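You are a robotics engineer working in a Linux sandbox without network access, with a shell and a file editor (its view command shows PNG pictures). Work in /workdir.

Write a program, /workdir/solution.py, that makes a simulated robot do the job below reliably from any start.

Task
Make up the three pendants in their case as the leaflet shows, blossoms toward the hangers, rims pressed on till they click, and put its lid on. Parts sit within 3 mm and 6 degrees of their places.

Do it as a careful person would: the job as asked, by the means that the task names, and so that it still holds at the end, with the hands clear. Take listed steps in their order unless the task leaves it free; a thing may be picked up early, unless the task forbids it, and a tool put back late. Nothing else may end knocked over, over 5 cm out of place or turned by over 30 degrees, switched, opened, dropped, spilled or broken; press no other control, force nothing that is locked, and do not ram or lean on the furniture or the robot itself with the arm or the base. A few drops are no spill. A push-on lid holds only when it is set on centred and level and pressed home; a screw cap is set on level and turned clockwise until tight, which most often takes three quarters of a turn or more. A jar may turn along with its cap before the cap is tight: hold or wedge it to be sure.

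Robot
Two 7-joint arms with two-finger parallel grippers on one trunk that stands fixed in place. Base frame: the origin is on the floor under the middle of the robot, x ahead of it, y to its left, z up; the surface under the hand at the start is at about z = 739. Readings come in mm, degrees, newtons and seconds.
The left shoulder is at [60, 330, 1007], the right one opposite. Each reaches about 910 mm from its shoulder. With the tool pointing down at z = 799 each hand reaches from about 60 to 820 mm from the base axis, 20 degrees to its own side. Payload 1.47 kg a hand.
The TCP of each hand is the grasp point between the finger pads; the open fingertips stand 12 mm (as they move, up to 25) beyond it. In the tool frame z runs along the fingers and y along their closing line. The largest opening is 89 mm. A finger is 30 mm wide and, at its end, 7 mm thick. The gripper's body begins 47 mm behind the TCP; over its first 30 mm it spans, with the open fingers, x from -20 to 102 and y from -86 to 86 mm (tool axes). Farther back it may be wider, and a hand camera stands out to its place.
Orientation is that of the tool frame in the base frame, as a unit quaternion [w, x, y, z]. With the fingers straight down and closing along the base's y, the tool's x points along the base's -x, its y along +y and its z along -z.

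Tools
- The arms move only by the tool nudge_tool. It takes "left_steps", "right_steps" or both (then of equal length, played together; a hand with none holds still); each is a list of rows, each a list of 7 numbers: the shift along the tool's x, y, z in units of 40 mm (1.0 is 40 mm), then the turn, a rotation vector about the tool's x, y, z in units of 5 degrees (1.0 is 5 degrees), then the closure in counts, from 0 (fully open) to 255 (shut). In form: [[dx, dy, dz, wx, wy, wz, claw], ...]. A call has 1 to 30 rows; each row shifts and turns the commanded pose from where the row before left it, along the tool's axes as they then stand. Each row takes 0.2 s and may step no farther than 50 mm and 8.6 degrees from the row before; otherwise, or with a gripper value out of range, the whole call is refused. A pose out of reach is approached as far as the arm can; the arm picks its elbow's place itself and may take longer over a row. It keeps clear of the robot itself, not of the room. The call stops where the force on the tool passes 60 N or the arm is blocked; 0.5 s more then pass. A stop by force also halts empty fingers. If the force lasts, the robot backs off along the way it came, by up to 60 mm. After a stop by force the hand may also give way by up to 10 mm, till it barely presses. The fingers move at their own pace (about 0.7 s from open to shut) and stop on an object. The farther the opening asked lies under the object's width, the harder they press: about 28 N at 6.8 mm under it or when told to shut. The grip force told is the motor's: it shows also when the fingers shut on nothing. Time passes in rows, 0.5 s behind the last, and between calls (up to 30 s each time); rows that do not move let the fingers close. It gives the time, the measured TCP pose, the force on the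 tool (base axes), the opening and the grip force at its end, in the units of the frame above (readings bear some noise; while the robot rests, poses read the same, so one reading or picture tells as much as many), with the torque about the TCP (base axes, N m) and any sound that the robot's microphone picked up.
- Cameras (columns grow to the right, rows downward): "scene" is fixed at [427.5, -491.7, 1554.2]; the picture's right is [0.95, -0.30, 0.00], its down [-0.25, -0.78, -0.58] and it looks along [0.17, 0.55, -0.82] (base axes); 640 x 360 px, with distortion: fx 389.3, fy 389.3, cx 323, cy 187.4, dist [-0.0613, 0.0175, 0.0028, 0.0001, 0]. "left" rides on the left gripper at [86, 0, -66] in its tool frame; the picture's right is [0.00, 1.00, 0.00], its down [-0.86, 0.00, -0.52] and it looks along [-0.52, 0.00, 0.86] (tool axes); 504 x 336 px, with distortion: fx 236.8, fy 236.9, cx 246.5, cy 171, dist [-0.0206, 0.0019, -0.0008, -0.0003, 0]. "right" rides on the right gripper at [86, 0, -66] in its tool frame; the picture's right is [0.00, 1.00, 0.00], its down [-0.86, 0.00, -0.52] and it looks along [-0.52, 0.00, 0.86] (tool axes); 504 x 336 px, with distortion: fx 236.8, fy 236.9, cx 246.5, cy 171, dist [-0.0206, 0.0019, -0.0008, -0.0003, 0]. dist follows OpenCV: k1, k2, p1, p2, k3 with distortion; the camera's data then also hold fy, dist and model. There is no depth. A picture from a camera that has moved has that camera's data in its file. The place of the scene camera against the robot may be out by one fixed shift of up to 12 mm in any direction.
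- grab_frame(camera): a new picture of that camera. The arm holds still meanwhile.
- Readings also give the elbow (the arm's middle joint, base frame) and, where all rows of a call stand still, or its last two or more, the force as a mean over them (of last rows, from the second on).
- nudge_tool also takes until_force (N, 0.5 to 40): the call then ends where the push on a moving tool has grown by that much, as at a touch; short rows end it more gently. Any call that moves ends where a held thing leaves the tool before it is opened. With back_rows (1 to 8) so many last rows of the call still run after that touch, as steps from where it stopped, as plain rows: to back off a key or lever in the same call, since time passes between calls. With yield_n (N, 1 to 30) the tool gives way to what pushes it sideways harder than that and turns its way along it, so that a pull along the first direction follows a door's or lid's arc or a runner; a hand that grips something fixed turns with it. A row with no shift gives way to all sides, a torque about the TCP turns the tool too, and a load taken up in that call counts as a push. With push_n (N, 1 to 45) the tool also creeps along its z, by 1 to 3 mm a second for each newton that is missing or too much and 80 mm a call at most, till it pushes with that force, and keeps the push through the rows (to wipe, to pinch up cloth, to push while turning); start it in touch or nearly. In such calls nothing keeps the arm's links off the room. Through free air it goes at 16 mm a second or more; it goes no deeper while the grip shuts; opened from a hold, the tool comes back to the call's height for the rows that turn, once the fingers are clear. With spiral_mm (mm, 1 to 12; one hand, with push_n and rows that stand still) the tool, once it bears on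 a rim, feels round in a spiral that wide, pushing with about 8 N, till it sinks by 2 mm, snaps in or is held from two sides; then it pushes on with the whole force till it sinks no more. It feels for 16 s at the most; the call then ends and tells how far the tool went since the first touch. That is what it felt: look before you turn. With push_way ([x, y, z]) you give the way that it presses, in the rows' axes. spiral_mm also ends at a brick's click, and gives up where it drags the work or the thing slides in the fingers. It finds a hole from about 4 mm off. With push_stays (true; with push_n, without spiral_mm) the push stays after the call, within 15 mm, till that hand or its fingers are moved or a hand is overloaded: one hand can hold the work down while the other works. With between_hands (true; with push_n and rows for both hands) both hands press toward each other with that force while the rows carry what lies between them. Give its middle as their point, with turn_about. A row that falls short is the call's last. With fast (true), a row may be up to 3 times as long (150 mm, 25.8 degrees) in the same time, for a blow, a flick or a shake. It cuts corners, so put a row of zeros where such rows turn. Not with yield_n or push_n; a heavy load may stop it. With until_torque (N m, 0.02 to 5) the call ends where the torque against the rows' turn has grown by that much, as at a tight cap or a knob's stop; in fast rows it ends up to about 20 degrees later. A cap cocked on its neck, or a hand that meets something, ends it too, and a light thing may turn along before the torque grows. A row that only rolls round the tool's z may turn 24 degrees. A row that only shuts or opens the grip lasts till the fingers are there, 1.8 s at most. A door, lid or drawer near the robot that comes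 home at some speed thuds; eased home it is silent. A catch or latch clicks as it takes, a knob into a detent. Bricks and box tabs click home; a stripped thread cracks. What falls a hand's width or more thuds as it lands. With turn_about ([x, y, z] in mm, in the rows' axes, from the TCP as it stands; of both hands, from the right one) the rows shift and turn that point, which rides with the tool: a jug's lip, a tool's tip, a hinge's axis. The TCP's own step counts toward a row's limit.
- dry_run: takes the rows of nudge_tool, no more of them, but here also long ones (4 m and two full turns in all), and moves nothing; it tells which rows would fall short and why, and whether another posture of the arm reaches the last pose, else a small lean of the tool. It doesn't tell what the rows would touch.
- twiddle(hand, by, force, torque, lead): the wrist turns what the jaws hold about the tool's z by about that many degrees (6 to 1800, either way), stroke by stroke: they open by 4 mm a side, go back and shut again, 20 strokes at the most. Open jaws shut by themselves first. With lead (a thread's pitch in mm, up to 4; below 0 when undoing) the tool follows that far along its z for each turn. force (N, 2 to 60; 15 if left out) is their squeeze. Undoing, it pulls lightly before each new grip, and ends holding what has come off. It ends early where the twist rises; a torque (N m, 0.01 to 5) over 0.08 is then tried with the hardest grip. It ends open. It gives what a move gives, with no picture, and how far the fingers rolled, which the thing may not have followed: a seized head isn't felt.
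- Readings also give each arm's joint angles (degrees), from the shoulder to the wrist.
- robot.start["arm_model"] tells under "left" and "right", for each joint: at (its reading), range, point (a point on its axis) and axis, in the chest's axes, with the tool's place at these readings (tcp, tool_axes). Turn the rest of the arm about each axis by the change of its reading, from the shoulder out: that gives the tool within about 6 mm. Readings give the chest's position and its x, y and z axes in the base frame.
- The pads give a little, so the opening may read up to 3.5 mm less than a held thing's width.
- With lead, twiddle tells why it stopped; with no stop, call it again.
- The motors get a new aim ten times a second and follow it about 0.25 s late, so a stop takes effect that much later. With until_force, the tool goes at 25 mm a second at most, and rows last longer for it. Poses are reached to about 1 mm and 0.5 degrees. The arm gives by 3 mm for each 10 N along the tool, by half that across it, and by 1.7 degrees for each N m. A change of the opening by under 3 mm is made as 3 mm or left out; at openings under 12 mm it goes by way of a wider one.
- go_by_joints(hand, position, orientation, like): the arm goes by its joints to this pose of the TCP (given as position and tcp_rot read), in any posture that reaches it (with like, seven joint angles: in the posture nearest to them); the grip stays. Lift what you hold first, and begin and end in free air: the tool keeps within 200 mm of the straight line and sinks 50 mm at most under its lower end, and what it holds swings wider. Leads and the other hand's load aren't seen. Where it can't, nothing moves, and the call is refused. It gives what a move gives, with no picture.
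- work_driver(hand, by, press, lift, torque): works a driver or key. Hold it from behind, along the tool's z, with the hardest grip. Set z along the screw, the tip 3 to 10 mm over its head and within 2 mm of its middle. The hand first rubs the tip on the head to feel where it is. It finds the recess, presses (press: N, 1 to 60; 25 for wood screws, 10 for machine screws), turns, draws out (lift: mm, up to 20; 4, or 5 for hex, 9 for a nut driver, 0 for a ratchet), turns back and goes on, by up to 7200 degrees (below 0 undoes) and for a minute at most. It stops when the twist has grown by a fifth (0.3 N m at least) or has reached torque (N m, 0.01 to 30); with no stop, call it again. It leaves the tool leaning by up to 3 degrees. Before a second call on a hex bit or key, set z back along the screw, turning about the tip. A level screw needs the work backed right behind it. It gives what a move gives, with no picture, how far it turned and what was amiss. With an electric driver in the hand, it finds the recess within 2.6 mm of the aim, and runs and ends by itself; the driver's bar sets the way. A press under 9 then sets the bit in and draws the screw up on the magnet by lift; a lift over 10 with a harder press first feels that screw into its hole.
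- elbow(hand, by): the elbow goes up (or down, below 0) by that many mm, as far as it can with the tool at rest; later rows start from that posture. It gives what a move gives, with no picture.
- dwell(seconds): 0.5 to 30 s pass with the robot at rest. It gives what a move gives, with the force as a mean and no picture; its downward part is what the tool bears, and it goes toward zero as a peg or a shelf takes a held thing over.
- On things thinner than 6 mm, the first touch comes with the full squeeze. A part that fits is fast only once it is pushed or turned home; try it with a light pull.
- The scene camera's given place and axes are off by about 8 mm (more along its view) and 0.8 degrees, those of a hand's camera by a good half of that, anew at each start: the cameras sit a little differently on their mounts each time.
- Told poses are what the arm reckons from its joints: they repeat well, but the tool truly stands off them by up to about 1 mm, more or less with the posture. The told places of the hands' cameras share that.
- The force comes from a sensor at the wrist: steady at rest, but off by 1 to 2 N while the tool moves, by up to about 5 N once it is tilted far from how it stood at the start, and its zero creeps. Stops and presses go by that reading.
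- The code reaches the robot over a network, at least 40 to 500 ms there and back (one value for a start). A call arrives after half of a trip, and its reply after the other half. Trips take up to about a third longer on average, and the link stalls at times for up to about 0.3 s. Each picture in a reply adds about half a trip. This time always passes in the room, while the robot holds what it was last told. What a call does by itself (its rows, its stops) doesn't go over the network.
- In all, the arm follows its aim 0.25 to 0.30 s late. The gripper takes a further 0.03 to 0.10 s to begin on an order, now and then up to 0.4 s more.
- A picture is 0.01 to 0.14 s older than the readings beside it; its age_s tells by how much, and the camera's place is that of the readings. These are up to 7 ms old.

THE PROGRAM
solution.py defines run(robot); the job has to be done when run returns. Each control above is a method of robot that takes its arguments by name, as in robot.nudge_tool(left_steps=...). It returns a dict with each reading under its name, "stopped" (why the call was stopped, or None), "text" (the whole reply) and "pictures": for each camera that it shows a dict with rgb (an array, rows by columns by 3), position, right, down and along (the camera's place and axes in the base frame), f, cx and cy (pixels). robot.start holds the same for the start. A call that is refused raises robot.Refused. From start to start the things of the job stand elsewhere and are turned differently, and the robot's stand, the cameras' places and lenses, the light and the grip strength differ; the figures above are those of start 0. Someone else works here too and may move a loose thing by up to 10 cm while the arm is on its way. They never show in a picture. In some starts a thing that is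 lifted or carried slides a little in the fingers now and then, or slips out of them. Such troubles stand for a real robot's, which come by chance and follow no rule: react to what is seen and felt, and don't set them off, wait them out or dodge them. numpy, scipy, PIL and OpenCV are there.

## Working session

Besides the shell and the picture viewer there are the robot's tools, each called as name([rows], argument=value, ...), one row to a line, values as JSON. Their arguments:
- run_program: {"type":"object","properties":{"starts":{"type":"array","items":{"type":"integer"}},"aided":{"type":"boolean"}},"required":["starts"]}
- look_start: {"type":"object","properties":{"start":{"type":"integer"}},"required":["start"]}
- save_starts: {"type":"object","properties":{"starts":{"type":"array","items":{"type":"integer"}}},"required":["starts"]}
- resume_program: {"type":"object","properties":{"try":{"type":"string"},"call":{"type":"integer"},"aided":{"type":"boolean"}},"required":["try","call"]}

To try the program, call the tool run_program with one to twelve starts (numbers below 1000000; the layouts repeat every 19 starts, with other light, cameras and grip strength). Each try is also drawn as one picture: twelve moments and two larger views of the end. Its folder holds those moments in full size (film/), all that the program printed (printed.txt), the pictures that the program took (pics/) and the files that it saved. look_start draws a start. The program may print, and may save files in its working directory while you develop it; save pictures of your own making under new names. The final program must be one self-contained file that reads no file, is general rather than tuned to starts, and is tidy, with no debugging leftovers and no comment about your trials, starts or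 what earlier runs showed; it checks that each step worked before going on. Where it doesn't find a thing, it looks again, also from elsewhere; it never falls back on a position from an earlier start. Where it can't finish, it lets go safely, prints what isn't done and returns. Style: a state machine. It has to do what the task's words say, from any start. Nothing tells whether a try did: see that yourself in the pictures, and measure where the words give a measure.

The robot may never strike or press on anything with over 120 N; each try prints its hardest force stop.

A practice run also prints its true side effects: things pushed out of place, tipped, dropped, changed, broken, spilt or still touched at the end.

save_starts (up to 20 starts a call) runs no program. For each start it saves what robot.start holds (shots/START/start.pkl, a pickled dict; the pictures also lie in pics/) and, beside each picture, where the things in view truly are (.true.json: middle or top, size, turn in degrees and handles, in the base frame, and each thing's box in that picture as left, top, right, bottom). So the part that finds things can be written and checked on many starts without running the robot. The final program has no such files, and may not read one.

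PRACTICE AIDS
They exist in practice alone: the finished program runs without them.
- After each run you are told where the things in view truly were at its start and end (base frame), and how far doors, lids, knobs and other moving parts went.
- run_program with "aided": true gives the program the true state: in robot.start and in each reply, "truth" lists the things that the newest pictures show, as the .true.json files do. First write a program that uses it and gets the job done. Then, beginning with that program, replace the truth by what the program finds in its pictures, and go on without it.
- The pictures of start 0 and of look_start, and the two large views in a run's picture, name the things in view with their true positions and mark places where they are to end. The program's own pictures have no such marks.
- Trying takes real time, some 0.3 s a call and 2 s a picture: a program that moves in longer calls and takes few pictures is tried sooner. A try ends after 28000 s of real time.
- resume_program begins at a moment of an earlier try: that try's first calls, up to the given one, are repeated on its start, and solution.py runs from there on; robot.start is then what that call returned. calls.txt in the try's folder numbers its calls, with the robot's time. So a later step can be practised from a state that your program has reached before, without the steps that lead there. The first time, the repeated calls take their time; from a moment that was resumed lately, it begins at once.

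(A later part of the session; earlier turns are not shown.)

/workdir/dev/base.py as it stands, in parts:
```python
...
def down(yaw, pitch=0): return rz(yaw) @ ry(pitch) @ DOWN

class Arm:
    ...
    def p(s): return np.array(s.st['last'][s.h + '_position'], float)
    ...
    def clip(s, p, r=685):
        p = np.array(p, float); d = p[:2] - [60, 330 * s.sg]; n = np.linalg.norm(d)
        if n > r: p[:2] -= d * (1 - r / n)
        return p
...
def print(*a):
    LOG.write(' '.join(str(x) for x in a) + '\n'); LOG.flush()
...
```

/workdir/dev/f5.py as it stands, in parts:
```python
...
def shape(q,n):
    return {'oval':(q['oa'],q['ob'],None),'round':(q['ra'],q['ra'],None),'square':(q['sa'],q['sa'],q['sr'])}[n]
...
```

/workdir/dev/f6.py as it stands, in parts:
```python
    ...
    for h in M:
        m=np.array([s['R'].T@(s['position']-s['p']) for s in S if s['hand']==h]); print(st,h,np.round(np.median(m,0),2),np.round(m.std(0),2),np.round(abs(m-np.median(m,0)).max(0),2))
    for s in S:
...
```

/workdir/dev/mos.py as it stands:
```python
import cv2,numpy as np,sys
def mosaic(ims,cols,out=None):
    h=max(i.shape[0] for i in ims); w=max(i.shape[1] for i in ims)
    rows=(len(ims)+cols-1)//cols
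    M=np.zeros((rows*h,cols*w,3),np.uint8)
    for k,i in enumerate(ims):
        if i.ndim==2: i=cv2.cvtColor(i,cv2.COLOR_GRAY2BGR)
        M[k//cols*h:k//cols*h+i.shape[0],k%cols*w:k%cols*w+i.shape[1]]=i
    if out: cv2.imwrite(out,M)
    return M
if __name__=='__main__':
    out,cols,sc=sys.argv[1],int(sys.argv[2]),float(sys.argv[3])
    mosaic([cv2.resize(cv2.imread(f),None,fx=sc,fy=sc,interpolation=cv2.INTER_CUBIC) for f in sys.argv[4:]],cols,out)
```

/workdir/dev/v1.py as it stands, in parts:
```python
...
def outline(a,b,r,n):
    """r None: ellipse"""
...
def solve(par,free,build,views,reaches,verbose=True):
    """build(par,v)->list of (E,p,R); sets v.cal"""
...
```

View /workdir/view/a.png

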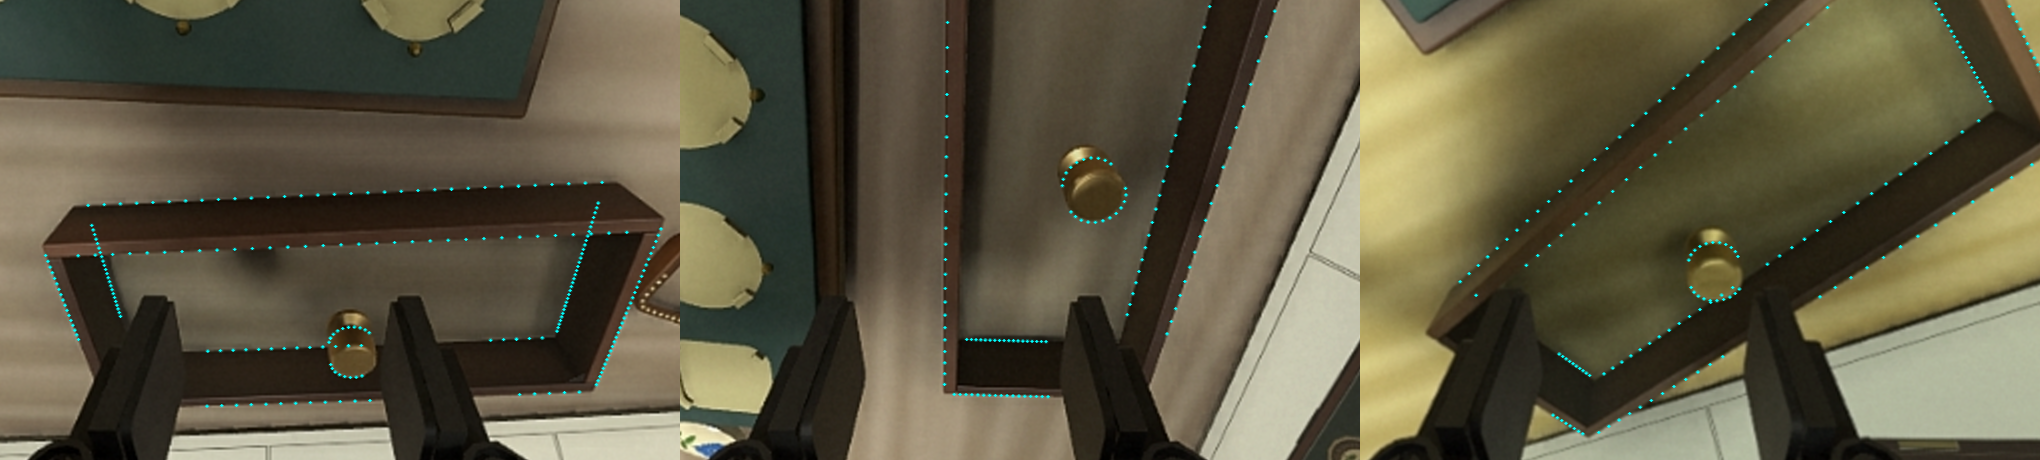

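```bash
cd /workdir/dev; cat > p1.py <<'E'
"""Make up three pendants in their case and put the lid on.

The hand cameras survey the table and are calibrated on the case. Then, in the
leaflet's order, each part is looked at, picked, measured in the fingers,
lowered into its place by feel and checked; rims and lid are pressed home.
Lengths are in mm, angles in degrees, forces in N, poses in the base frame.
"""
import enum
from dataclasses import dataclass, field
from functools import cached_property

import cv2
import numpy as np
from scipy.optimize import linear_sum_assignment
from scipy.spatial.transform import Rotation


# ------------------------------------------------------------------ geometry

def rotation(x=0.0, y=0.0, z=0.0):
    """The rotation matrix of a rotation vector."""
    return cv2.Rodrigues(np.radians([x, y, z]).astype(float))[0]


def rotation_vector(matrix):
    return Rotation.from_matrix(matrix).as_rotvec(degrees=True)


def wrap(angle, period=360.0):
    return (angle + period / 2) % period - period / 2


def length(vector):
    return np.linalg.norm(vector, axis=-1)


def grid(xs, ys):
    """All pairs (x, y), in an array of len(ys) x len(xs) x 2."""
    return np.stack(np.meshgrid(xs, ys), -1).astype(float)


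def at_height(xy, z):
    xy = np.asarray(xy, float)
    return np.concatenate([xy, np.broadcast_to(z, xy.shape[:-1])[..., None]], -1)


class Pose:
    """A position p and an orientation R."""

    def __init__(self, p=(0, 0, 0), R=np.eye(3)):
        self.p, self.R = np.array(p, float), R

    @staticmethod
    def level(p, yaw):
        return Pose(p, rotation(z=yaw))

    @staticmethod
    def tool(p, yaw, pitch=0.0):
        """Fingers down. At yaw 0 the camera is on the robot's side, and a
        negative pitch swings the fingers away from it."""
        return Pose(p, rotation(z=yaw) @ rotation(y=pitch) @ np.diag([-1.0, 1.0, -1.0]))

    def __matmul__(self, other):
        return Pose(self.p + self.R @ other.p, self.R @ other.R)

    def __call__(self, points):
        return np.asarray(points, float) @ self.R.T + self.p

    @property
    def inverse(self):
        return Pose(-self.R.T @ self.p, self.R.T)

    @property
    def yaw(self):
        return np.degrees(np.arctan2(-self.R[0, 1], self.R[1, 1]))

    @property
    def tilt(self):
        return np.degrees(np.arccos(min(1.0, abs(self.R[2, 2]))))

    def moved(self, shift):
        return Pose(self.p + shift, self.R)

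    def raised(self, dz):
        return self.moved([0, 0, dz])

    def at_z(self, z):
        return self.raised(z - self.p[2])

    def turned(self, angle):
        """Turned about its own z axis."""
        return Pose(self.p, self.R @ rotation(z=angle))


@dataclass(frozen=True)
class Outline:
    """An ellipse or, with a corner radius, a rounded rectangle; a, b are half sizes."""
    a: float
    b: float
    corner: float = None

    def grown(self, d):
        return Outline(self.a + d, self.b + d, self.corner and max(self.corner + d, 0.5))

    def sample(self, spacing=1.5):
        """Points along the outline and their outward normals."""
        a, b, r = self.a, self.b, self.corner

        def steps(span):
            n = max(1, round(span / spacing))
            return (np.arange(n) + 0.5) / n
        if r is None:
            t = steps((a + b) * np.pi / 4) * np.pi / 2
            points = np.c_[a * np.cos(t), b * np.sin(t)]
            normals = np.c_[b * np.cos(t), a * np.sin(t)]
        else:
            u, v, t = steps(a - r), steps(b - r), steps(r * np.pi / 2) * np.pi / 2
            arc = np.c_[np.cos(t), np.sin(t)]
            points = np.r_[np.c_[a + 0 * v, v * (b - r)], arc * r + [a - r, b - r],
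                           np.c_[u * (a - r), b + 0 * u]]
            normals = np.r_[np.c_[1 + 0 * v, 0 * v], arc, np.c_[0 * u, 1 + 0 * u]]
        mirrors = [(1, 1), (-1, 1), (-1, -1), (1, -1)]
        normals = normals / length(normals)[:, None]
        return np.vstack([points * m for m in mirrors]), np.vstack([normals * m for m in mirrors])

    def distance(self, xy):
        """About how far points lie outside the outline (below 0: inside)."""
        if self.corner is None:
            return length(xy) * (1 - 1 / np.maximum(length(xy / [self.a, self.b]), 1e-6))
        q = np.abs(xy) - [self.a - self.corner, self.b - self.corner]
        return length(np.maximum(q, 0)) + np.minimum(q.max(-1), 0) - self.corner

    def width(self, angle):
        """The width between two pads that close along this direction."""
        way = np.array([np.cos(np.radians(angle)), np.sin(np.radians(angle))])
        return 2 * (self.sample(0.5)[0] @ way).max()

    def prism(self, bottom, top):
        points = self.sample(4.0)[0]
        return np.r_[at_height(points, bottom), at_height(points, top)]


# ---------------------------------------------------------- the things' shapes
# Proportions of the kit. Its actual size is measured on the case. A thing's
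# origin is the middle of its underside; +y is the way to hanger and blossom.

SHAPES = {"oval": Outline(15.2, 20.85), "round": Outline(17.85, 17.85),
          "square": Outline(16.1, 16.1, 5.0)}
SYMMETRY = {"oval": 180, "round": 0, "square": 90}
POCKETS = {"oval": (-67.0, -5.72), "round": (0.0, -5.72), "square": (67.0, -5.72)}
MAT_BORDER = 6.58
PLINTH, PLINTH_TOP = Outline(109.8, 45.65, 3.0), 14.5
FELT, FELT_TOP = Outline(102.1, 37.9, 3.0), 21.1
LID, LID_TOP, LID_WALL = Outline(108.76, 44.5, 1.5), 28.2, 5.4
KNOB, KNOB_BOTTOM, KNOB_TOP = Outline(8.45, 8.45), 37.0, 46.2
EYE, EYE_HOLE, EYE_OFFSET, EYE_TOP = Outline(5.56, 5.56), Outline(2.9, 2.9), 6.85, 2.6
BORDER = {"setting": 2.0, "glass": 0.08, "rim": 4.1}
WALL_TOP = {"setting": 8.1, "glass": 7.6, "rim": 8.3}
DOME_RISE = 3.8
SETTING_FLOOR = 3.5
BLOSSOM = (0.0, 5.4, 9.0)
LEAVES = ((-5.0, -6.1, -20), (5.4, -6.3, 22), (-3.0, -11.5, -15), (3.4, -11.9, 15))

NEAR, FAR, ALL = 1, -1, 0


def edge_row(outline, z, side, spacing=1.5, centre=(0, 0), keep=None, brighter=0):
    """Samples of an edge, as rows of point, outward normal, side and polarity.

    side tells where the edge shows: on the side NEAR the camera, the FAR one or ALL round.
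    brighter is 1 if the outside is the brighter side, -1 if the inside is, 0 if unknown.
    """
    points, normals = outline.sample(spacing)
    if keep:
        chosen = keep(points, normals)
        points, normals = points[chosen], normals[chosen]
    ones = np.ones(len(points))
    return np.c_[points + centre, z * ones, normals, 0 * ones, side * ones, brighter * ones]


def straight(points, normals):
    return np.abs(normals).max(1) > 0.999


def clear_of_fence(shape):
    """Selects the stretches of a pocket's outline on which no fence stands."""
    def keep(points, normals):
        angle = np.degrees(np.arctan2(points[:, 1] / shape.b, np.abs(points[:, 0]) / shape.a))
        return (np.abs(angle) < 27) | ((angle > 70) & (angle < 80))
    return keep


def case_edges():
    rows = [edge_row(shape.grown(MAT_BORDER), FELT_TOP, ALL, 2.0, POCKETS[name],
                     clear_of_fence(shape), brighter=-1) for name, shape in SHAPES.items()]
    return np.vstack(rows + [edge_row(FELT, FELT_TOP - 0.4, FAR, 4.0, keep=straight),
                             edge_row(PLINTH, PLINTH_TOP, FAR, 4.0, keep=straight)])


def lid_edges(on_table=True):
    inner = LID.grown(-LID_WALL)
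    rows = [edge_row(LID, 0.0, NEAR, 3.0, keep=straight),
            edge_row(LID.grown(-0.2), LID_TOP, FAR, 3.0, keep=straight),
            edge_row(inner, LID_TOP - 0.2, NEAR, 3.0, keep=straight),
            edge_row(KNOB, KNOB_TOP - 0.2, FAR), edge_row(KNOB, KNOB_BOTTOM, NEAR)]
    if on_table:
        rows.append(edge_row(inner.grown(0.15), 0.0, FAR, 3.0, keep=straight))
    return np.vstack(rows)


def eye_edges(shape):
    centre = (0, shape.b + BORDER["setting"] + EYE_OFFSET)

    def free(points, normals):
        return normals[:, 1] > -0.6
    return np.vstack([edge_row(EYE, 0.1, NEAR, 1.0, centre, free),
                      edge_row(EYE, EYE_TOP, FAR, 1.0, centre, free),
                      edge_row(EYE_HOLE, EYE_TOP - 0.6, ALL, 1.0, centre)])


def part_edges(kind, shape, seated=False):
    """The edges of a part, without a setting's eye; seated: without the hidden foot."""
    outer, top = shape.grown(BORDER[kind]), WALL_TOP[kind]
    foot = [] if seated else [edge_row(outer, 0.1, NEAR)]
    if kind == "glass":
        return np.vstack(foot + [edge_row(outer, top, ALL)])
    if kind == "setting":
        return np.vstack(foot + [edge_row(outer.grown(-0.15), top + 0.3, FAR),
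                                 edge_row(outer.grown(-0.9), top - 1.0, ALL),
                                 edge_row(outer.grown(-0.9), 3.2, FAR)])
    return np.vstack(foot + [edge_row(outer.grown(-0.2), top - 0.15, FAR),
                             edge_row(outer.grown(-5.23), top + 0.15, NEAR),
                             edge_row(outer.grown(-4.4), 4.16, FAR)])


def scaled(edges, scale):
    return edges * np.r_[scale, scale, scale, np.ones(5)]


def fingertip(opening):
    """How far the fingertips stand beyond the TCP at this opening."""
    return np.interp(opening, [0, 19, 33, 40, 47, 54, 68, 89],
                     [24.4, 25.0, 24.3, 23.8, 23.1, 21.9, 18.8, 11.8])


def finger_boxes(opening):
    """The corners of boxes that enclose the two fingers, in the tool frame."""
    y, z = opening / 2, fingertip(opening)
    spans = [(16, y - 0.3, y + 7.5, z - 45, z + 0.5), (16, y, y + 14, z - 50, z - 16),
             (14, y, y + 40, z - 62, z - 42)]
    return [np.array([[a, sign * b, c] for a in (-x, x) for b in (y0, y1) for c in (z0, z1)])
            for x, y0, y1, z0, z1 in spans for sign in (1, -1)]


# -------------------------------------------------------------------- vision

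def lookup(image, uv, method=cv2.INTER_LINEAR):
    uv = uv.astype(np.float32)
    return cv2.remap(image, uv[..., 0], uv[..., 1], method)


def blur(image, sigma):
    return cv2.GaussianBlur(image, (0, 0), sigma)


def gradients(image):
    smooth = blur(image, 0.5)
    return cv2.Scharr(smooth, -1, 1, 0) / 32, cv2.Scharr(smooth, -1, 0, 1) / 32


def edge_field(image, valid):
    """Sharp edges as (cos, sin) of twice their direction, and their strength (0 to 1)."""
    gx, gy = (g - blur(g, 2.5) for g in gradients(image))
    xx, yy, xy = (blur(product.sum(2), 0.7) for product in (gx * gx, gy * gy, gx * gy))
    total = xx + yy + 6 * np.median((xx + yy)[valid]) + 0.5
    return np.dstack([xx - yy, 2 * xy, xx + yy]) / total[..., None]


class View:
    """A hand camera's picture.

    tool is the TCP's pose at that moment. mount is the camera's shift and turn from its
    told place; all views of a camera share this array, and the calibration fills it in.
    """

    def __init__(self, picture, tool, opening, mount):
        self.picture, self.tool, self.opening, self.mount = picture, tool, opening, mount
        self.told = self.told_pose(picture)
        self.rgb = np.asarray(picture["rgb"], np.float32)

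    @staticmethod
    def told_pose(picture):
        u, _, v = np.linalg.svd(np.array([picture[k] for k in ("right", "down", "along")], float).T)
        return Pose(picture["position"], u @ v)

    @property
    def camera(self):
        return self.told @ Pose(self.mount[:3], rotation(*self.mount[3:]))

    @cached_property
    def gradient(self):
        return gradients(self.rgb)

    @cached_property
    def brightness(self):
        return blur(self.rgb.mean(2), 2.5) + 15

    @cached_property
    def edges(self):
        return edge_field(self.rgb, self.free() > 0)

    def project(self, points):
        lens, local = self.picture, self.camera.inverse(points)
        depth = np.maximum(local[..., 2], 1.0)
        x, y = local[..., 0] / depth, local[..., 1] / depth
        k1, k2, p1, p2, k3 = lens.get("dist", (0,) * 5)
        r = np.minimum(x * x + y * y, 4.0)
        gain = 1 + r * (k1 + r * (k2 + r * k3))
        u = x * gain + 2 * p1 * x * y + p2 * (r + 2 * np.minimum(x * x, 4.0))
        v = y * gain + 2 * p2 * x * y + p1 * (r + 2 * np.minimum(y * y, 4.0))
        return np.stack([lens["cx"] + lens["f"] * u, lens["cy"] + lens.get("fy", lens["f"]) * v], -1)

    def free(self, hidden_by=(), margin=2):
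        """A mask of the pixels that neither the fingers nor the given convex bodies cover."""
        covered = np.zeros(self.rgb.shape[:2], np.uint8)
        for body in [self.tool(box) for box in finger_boxes(self.opening)] + list(hidden_by):
            corners = np.clip(self.project(body), -3000, 3000).round().astype(np.int32)
            cv2.fillConvexPoly(covered, cv2.convexHull(corners), 1)
        covered[[0, 1, -2, -1]] = covered[:, [0, 1, -2, -1]] = 1
        return 1.0 - cv2.dilate(covered, np.ones((2 * margin + 1,) * 2, np.uint8)).astype(np.float32)

    def visible(self, edges, pose, free):
        """The edge samples in sight: rows, points, pixels, pixel normals, d pixel / d point."""
        points, normals = pose(edges[:, :3]), edges[:, 3:6] @ pose.R.T
        to_camera = self.camera.p - points
        facing = (to_camera * normals).sum(1) / length(to_camera)
        uv = self.project(points)
        seen = (edges[:, 6] == ALL) | (edges[:, 6] * facing > 0.03)
        seen &= lookup(free, uv[None], cv2.INTER_NEAREST)[0] > 0
        points, normals, uv = points[seen], normals[seen], uv[seen]
        slope = (self.project(points[:, None] + 0.1 * np.eye(3)) - uv[:, None]) / 0.1
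        along = np.einsum("nk,nkj->nj", np.cross(pose.R[:, 2], normals), slope)
        across = along[:, ::-1] * [-1, 1] / (length(along)[:, None] + 1e-9)
        across *= np.sign(np.einsum("nk,nkj,nj->n", normals, slope, across))[:, None]
        return edges[seen], points, uv, across, slope

    def edge_offsets(self, uv, across, brighter, reach):
        """How far along each normal the picture's edge lies (pixels), and a weight for it."""
        steps = np.arange(-2 * reach - 1, 2 * reach + 1.01, 0.5)
        line = uv[:, None] + steps[:, None] * across[:, None]
        rise = sum(lookup(g, line, cv2.INTER_CUBIC) * across[:, k, None, None]
                   for k, g in enumerate(self.gradient))
        strength = np.sqrt((rise ** 2).mean(2)) * (brighter[:, None] * rise.sum(2) >= 0)
        weight = strength / (strength + 0.08 * lookup(self.brightness, uv[:, None]) + 1e-6)
        before, here, after = strength[:, :-2], strength[:, 1:-1], strength[:, 2:]
        weight, steps = weight[:, 1:-1] * ((here > before) & (here >= after)), steps[1:-1]
        best = np.arange(len(uv)), (weight * np.exp(-0.5 * (steps / reach) ** 2)).argmax(1)
        bend = np.minimum(before[best] - 2 * here[best] + after[best], -1e-6)
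        return steps[best[1]] + np.clip((before - after)[best] / bend, -1, 1) / 4, weight[best]

    def plan(self, points, steepest=58.0):
        """The picture laid out on a grid of points, and how far each point can be trusted."""
        uv, ray = self.project(points), points - self.camera.p
        upright = -ray[..., 2] / length(ray)
        trust = lookup(self.free(margin=7), uv, cv2.INTER_NEAREST)
        trust *= np.clip((upright - np.cos(np.radians(steepest))) * 5, 0, 1)
        uv = np.clip(uv, 0, np.array(self.rgb.shape[1::-1]) - 1)
        return lookup(self.rgb, uv), trust.astype(np.float32)


def agreement(edges, pose, views, shifts=np.zeros((1, 2)), masks=None):
    """How well the pictures' edges follow the model (up to 1), for each level shift of it."""
    total, count = np.zeros(len(shifts)), 0.1 * len(edges)
    for view, free in zip(views, masks or [view.free() for view in views]):
        _, _, uv, across, slope = view.visible(edges, pose, free)
        if len(uv):
            found = lookup(view.edges, uv + np.einsum("sk,nkj->snj", shifts, slope[:, :2]))
            x, y = across.T
            total += found[..., 0] @ (x * x - y * y) + found[..., 1] @ (2 * x * y)
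            count += len(uv)
    return total / count


def search(edges, pose, views, radius, step, turns=(0,), hidden_by=()):
    """The best agreement, with its pose, among shifts and turns of a pose."""
    line = np.arange(-radius, radius + step / 2, step)
    shifts, masks = grid(line, line).reshape(-1, 2), [view.free(hidden_by) for view in views]
    scores = np.array([agreement(edges, pose.turned(t), views, shifts, masks) for t in turns])
    i, j = np.unravel_index(scores.argmax(), scores.shape)
    return scores[i, j], pose.turned(turns[i]).moved(at_height(shifts[j], 0))


def fit(edges, pose, views, slack, reaches=(2, 1.5, 1, 1), hidden_by=(), calibrate=False):
    """Fit a model to the pictures' edges.

    slack tells how far the pose may be out: level shift, height, tilt, yaw. With calibrate,
    the model's scale and the camera's mount are fitted too. Gives pose, agreement and scale.
    """
    shift, height, tilt, yaw = slack
    spread = np.array([shift, shift, height, tilt, tilt, yaw, 0.05, 5, 5, 8, 0.6, 0.6, 0.6])
    used = np.flatnonzero(spread[:13 if calibrate else 6])
    total, scale = np.zeros(13), 1.0
    for reach in reaches:
        rows, offsets, weights = [], [], []
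        for view in views:
            seen, points, uv, across, slope = view.visible(scaled(edges, scale), pose,
                                                           view.free(hidden_by))
            if not len(uv):
                continue
            g, camera = np.einsum("nkj,nj->nk", slope, across), view.camera
            rows.append(np.c_[g, np.radians(np.cross(points - pose.p, g)),
                              ((points - pose.p) * g).sum(1), -g @ camera.R,
                              -np.radians(np.cross(points - camera.p, g)) @ camera.R][:, used])
            offset, weight = view.edge_offsets(uv, across, seen[:, 7], reach)
            offsets.append(offset)
            weights.append(weight)
        if not rows:
            return pose, 0.0, scale
        J, offset, weight = np.vstack(rows), np.concatenate(offsets), np.concatenate(weights)
        step = np.zeros(13)
        for tolerance in np.array([1.0, 0.6, 0.4, 0.3, 0.3]) * reach:
            w = 4 * weight ** 2 / (1 + ((offset - J @ step[used]) / tolerance) ** 2) / reach ** 2
            step[used] = np.linalg.solve(J.T @ (J * w[:, None]) + np.diag(spread[used] ** -2.0),
                                         J.T @ (w * offset) - total[used] / spread[used] ** 2)
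        total += step
        pose, scale = Pose(pose.p + step[:3], rotation(*step[3:6]) @ pose.R), scale * (1 + step[6])
        views[0].mount += step[7:]
    masks = [view.free(hidden_by) for view in views]
    return pose, agreement(scaled(edges, scale), pose, views, masks=masks)[0], scale


def read_picture(shape, pose, scale, views):
    """Read a glass's flower: how well it shows (up to 1) and the turn that aligns the pose with it."""
    line = np.arange(-21, 21.1, 0.5)
    xy = grid(line, line)
    radius = length(xy) / np.maximum(length(xy) - shape.distance(xy), 1.0)
    dome = at_height(xy, WALL_TOP["glass"] + DOME_RISE * np.clip(1 - radius ** 2, 0, 1))
    leaf, bloom, seen = (np.zeros(radius.shape, np.float32) for _ in range(3))
    for view in views:
        uv = view.project(pose(dome * scale))
        free = lookup(view.free(), uv, cv2.INTER_NEAREST) * (radius < 0.88)
        border = (free > 0) & (radius > 0.7)
        if border.sum() > 100:
            tint = np.log(lookup(view.rgb, uv) + 8)
            tint -= tint.mean(2, keepdims=True)
            tint -= np.median(tint[border], 0)
            green = np.minimum(tint[..., 1] - tint[..., 0], tint[..., 1] - tint[..., 2])
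            leaf += free * np.clip(green / 0.25, 0, 1)
            bloom += free * np.clip(length(tint) / 0.2 - 0.7, 0, 1) * (green < 0)
            seen += free
    leaf, bloom = leaf / np.maximum(seen, 1), bloom / np.maximum(seen, 1)
    disc = xy[length(xy - BLOSSOM[:2]) < BLOSSOM[2]]
    blade = xy[length(xy / [4.2, 1.5]) < 1]
    blades = np.vstack([at_height(blade * (1 if y > -9 else 0.65), 0) @ rotation(z=lean).T[:, :2] + (x, y)
                        for x, y, lean in LEAVES])
    turns = np.arange(0, 360, 0.5)
    spin = np.array([rotation(z=t)[:2, :2] for t in turns])

    def cover(image, spots):
        return lookup(image, (np.einsum("tij,nj->tni", spin, spots) - line[0]) * 2).mean(1)
    leaves, blossom = cover(leaf, blades), cover(bloom, disc)
    best = (leaves + blossom).argmax()
    return min(2 * leaves[best], 1.0) * min(1.5 * blossom[best], 1.0), turns[best]


def read_eye(shape, pose, scale, views, period):
    """Find a setting's eye: how well it shows and the turn that aligns the pose with it."""
    edges, masks = scaled(eye_edges(shape), scale), [view.free() for view in views]
    shifts = grid([-0.7, 0, 0.7], [-0.7, 0, 0.7]).reshape(-1, 2)
    turns = np.arange(0, 360, period or 3)
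    scores = [agreement(edges, pose.turned(t), views, shifts, masks).max() for t in turns]
    return max(scores), turns[np.argmax(scores)]


class TableMap:
    """Pictures laid out on the table's plane, one cell to the millimetre."""
    XS, YS = np.arange(220.0, 940.0), np.arange(-620.0, 560.0)

    def __init__(self, views, z):
        self.views, self.z = views, z

    def cells(self, height, step=1):
        return at_height(grid(self.XS[::step], self.YS[::step]), self.z + height)

    def peaks(self, score, step, least, apart):
        """The places where a map of scores peaks, best first."""
        size = int(apart / step) | 1
        rows, columns = np.nonzero((score == cv2.dilate(score, np.ones((size, size)))) & (score > least))
        order = np.argsort(-score[rows, columns])
        return [(r, c, np.array([self.XS[c * step], self.YS[r * step], self.z]))
                for r, c in zip(rows[order], columns[order])]

    def rings(self, height=6.0):
        """The places around which the edges run in a ring of a part's size."""
        xy = grid(np.arange(-27, 28), np.arange(-27, 28))
        band = (length(xy) > 14) & (length(xy) < 24.5)
        angle = 2 * np.arctan2(xy[..., 1], xy[..., 0])
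        kernels = [(f(angle) * band / band.sum()).astype(np.float32) for f in (np.cos, np.sin)]
        total, weight = 0.0, 0.3
        for view in self.views:
            image, trust = view.plan(self.cells(height))
            if trust.any():
                edges = edge_field(image, trust > 0) * trust[..., None]
                total = total + sum(cv2.filter2D(edges[..., k], -1, kernels[k]) for k in (0, 1))
                weight = weight + cv2.blur(trust, (41, 41))
        return [place for _, _, place in self.peaks(blur(total / weight, 1.5), 1, 0.04, 41)]

    def frames(self, feature, pattern, height, span):
        """Poses at which a large pattern best matches a feature of the pictures' colours."""
        step = 4
        total, weight = 0.0, 1e-3
        for view in self.views:
            image, trust = view.plan(self.cells(height, step), 62.0)
            if trust.any():
                value = feature(np.log(image + 10))
                total, weight = total + (value - np.median(value[trust > 0])) * trust, weight + trust
        image = (total / weight).astype(np.float32)
        xy = at_height(grid(np.arange(-34, 35), np.arange(-34, 35)) * step, 0)
        yaws = np.arange(0, span, 5)
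        scores = []
        for yaw in yaws:
            kernel = pattern((xy @ rotation(z=yaw))[..., :2]).astype(np.float32)
            kernel /= np.where(kernel > 0, kernel[kernel > 0].sum(), -kernel[kernel < 0].sum())
            scores.append(cv2.filter2D(image, -1, kernel, borderType=cv2.BORDER_CONSTANT))
        scores = np.array(scores)
        return [Pose.level(place, yaws[scores[:, r, c].argmax()])
                for r, c, place in self.peaks(scores.max(0), step, 0.03, 100)[:4]]

    def cases(self):
        """Where green felt with three gaps shows."""
        def pattern(xy):
            gaps = np.min([SHAPES[n].distance(xy - POCKETS[n]) for n in SHAPES], 0) < MAT_BORDER
            return np.where((FELT.distance(xy) < 0) & ~gaps, 1, -1) * (FELT.distance(xy) < 16)
        return self.frames(lambda c: c[..., 1] - c[..., 0] + 0.3 * (c[..., 2] - c[..., 1]),
                           pattern, FELT_TOP, 360)

    def lids(self):
        """Where a dark, not green frame of the lid's size shows."""
        def pattern(xy):
            out = np.abs(LID.distance(xy) + LID_WALL / 2)
            return 1.0 * (out < 5) - 1.0 * ((out > 16) & (out < 28))
        return self.frames(lambda c: 0.5 * c[..., 0] - 1.5 * c[..., 1], pattern, LID_TOP / 2, 180)

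    def clutter(self, step=4):
        """The cells where all views see sharp edges or which none sees: anything but bare table."""
        cells, least = self.cells(0.0, step), np.inf
        for view in self.views:
            busy = lookup(cv2.dilate(blur(view.edges[..., 2], 2.0), np.ones((7, 7))), view.project(cells))
            least = np.minimum(least, np.where(view.plan(cells, 62.0)[1] > 0, busy, np.inf))
        return cells[least > 0.4][:, :2]
E
cat > t1.py <<'E'
import pickle,sys,time
from p1 import *
from mos import mosaic
def tr(s,n):
    for t in s['truth']:
        if t['name']==n: return t
def load(st): return pickle.load(open(f'../runs/006_start{st}/shots.pkl','rb'))
Q=pickle.load(open('cal1.pkl','rb'))
def mk(s,m): 
    v=View(s,Pose(s['p'],s['R']),s['width'],m); return v
def truths(S):
    T={}
    for s in S:
        for t in s['truth']: T.setdefault(t['name'],t)
    return T
if __name__=='__main__':
  ims=[]
  for st in (0,4,5,14):
    S=[s for s in load(st) if s['tag']=='survey']; T=truths(S)
    M={h:np.zeros(6) for h in ('left','right')}
    V=[mk(s,M[s['hand']]) for s in S]
    t0=time.time(); m=TableMap(V,740.)
    print(st,'case',[(np.round(p.p[:2]),round(p.yaw)) for p in m.cases()],T['pendant case']['centre'],T['pendant case']['yaw'])
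    for h in M: M[h][:]=[Q[st,h]['c%d'%i] for i in range(6)]
    m=TableMap(V,Q[st,'left']['z'])
    print('  lid',[(np.round(p.p[:2]),round(p.yaw)) for p in m.lids()],T['glazed case lid']['centre'],T['glazed case lid']['yaw'],time.time()-t0)
    R=m.rings(); o=[]
    for n,t in T.items():
        if any(k in n for k in ('setting','glass','rim')):
            c=np.array(t['centre'][:2])-(rotation(z=t['yaw'])@[0,6.2,0])[:2]*('setting' in n)
            d=[length(r[:2]-c) for r in R]; o.append((int(np.argmin(d)),round(float(min(d)),1)))
    print('  rings',len(R),o,time.time()-t0)
    tot,w=0,1e-3
    for v in V:
        i,k=v.plan(m.cells(0,2)); tot=tot+i*k[...,None]; w=w+k[...,None]
    im=(tot/w).astype(np.uint8)[...,::-1].copy()
    for c in m.clutter(): cv2.circle(im,(int(c[0]-220)//2,int(c[1]+620)//2),0,(0,0,255))
    for r in R: cv2.circle(im,(int(r[0]-220)//2,int(r[1]+620)//2),14,(255,255,0))
    ims.append(im[::-1])
  mosaic(ims,4,'../view/a.png')
E
python3 t1.py
```

```text
0 case [(array([592.,  12.]), -90), (array([448., 532.]), -170), (array([516., 544.]), 10), (array([592., -48.]), -90)] [591.0, 15.0, 751.0] -89.0
  lid [(array([708.,  12.]), 95), (array([584.,  16.]), 90), (array([652., -52.]), 0), (array([548., 436.]), 5)] [710.0, 13.0, 762.0] -84.0 0.6601846218109131
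  rings 179 [(6, 1.2), (5, 0.0), (0, 0.6), (3, 1.0), (9, 2.2), (8, 1.0), (7, 3.0), (4, 3.2), (10, 3.0)] 3.9019060134887695
4 case [(array([620., 480.]), 0), (array([596., -40.]), -95), (array([632., 376.]), -170), (array([ 592., -100.]), -90)] [595.0, -38.0, 751.0] -93.0
  lid [(array([ 732., -104.]), 100), (array([592., -36.]), 85), (array([616., 372.]), 175), (array([656., -40.]), 0)] [733.0, -104.0, 762.0] -79.0 0.5697770118713379
  rings 175 [(2, 0.1), (4, 1.4), (0, 0.7), (1, 0.0), (3, 0.7), (8, 1.4), (5, 3.2), (7, 5.8), (9, 3.6)] 3.543163537979126
5 case [(array([620.,  52.]), -90), (array([624., 112.]), -95), (array([664., 476.]), 170), (array([620., -12.]), -90)] [625.0, 47.0, 748.0] -91.0
  lid [(array([768.,  -4.]), 85), (array([664., 484.]), 175), (array([592., 408.]), 175), (array([624.,  44.]), 90)] [770.0, -5.0, 759.0] -95.0 0.5112664699554443
  rings 204 [(8, 1.0), (4, 1.0), (0, 1.5), (1, 0.0), (6, 1.5), (5, 0.0), (3, 3.6), (2, 1.0), (7, 3.2)] 3.29390025138855
14 case [(array([652., 500.]), 0), (array([592., -28.]), -95), (array([588., -92.]), -90), (array([664., 396.]), -170)] [592.0, -27.0, 751.0] -94.0
  lid [(array([752., -16.]), 105), (array([584., -28.]), 85), (array([664., 376.]), 170), (array([736., 364.]), 170)] [753.0, -18.0, 763.0] -76.0 0.6532697677612305
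  rings 183 [(0, 0.6), (1, 1.4), (2, 2.1), (5, 2.2), (8, 0.4), (3, 0.0), (4, 4.1), (6, 2.8), (7, 2.0)] 3.7499611377716064
```

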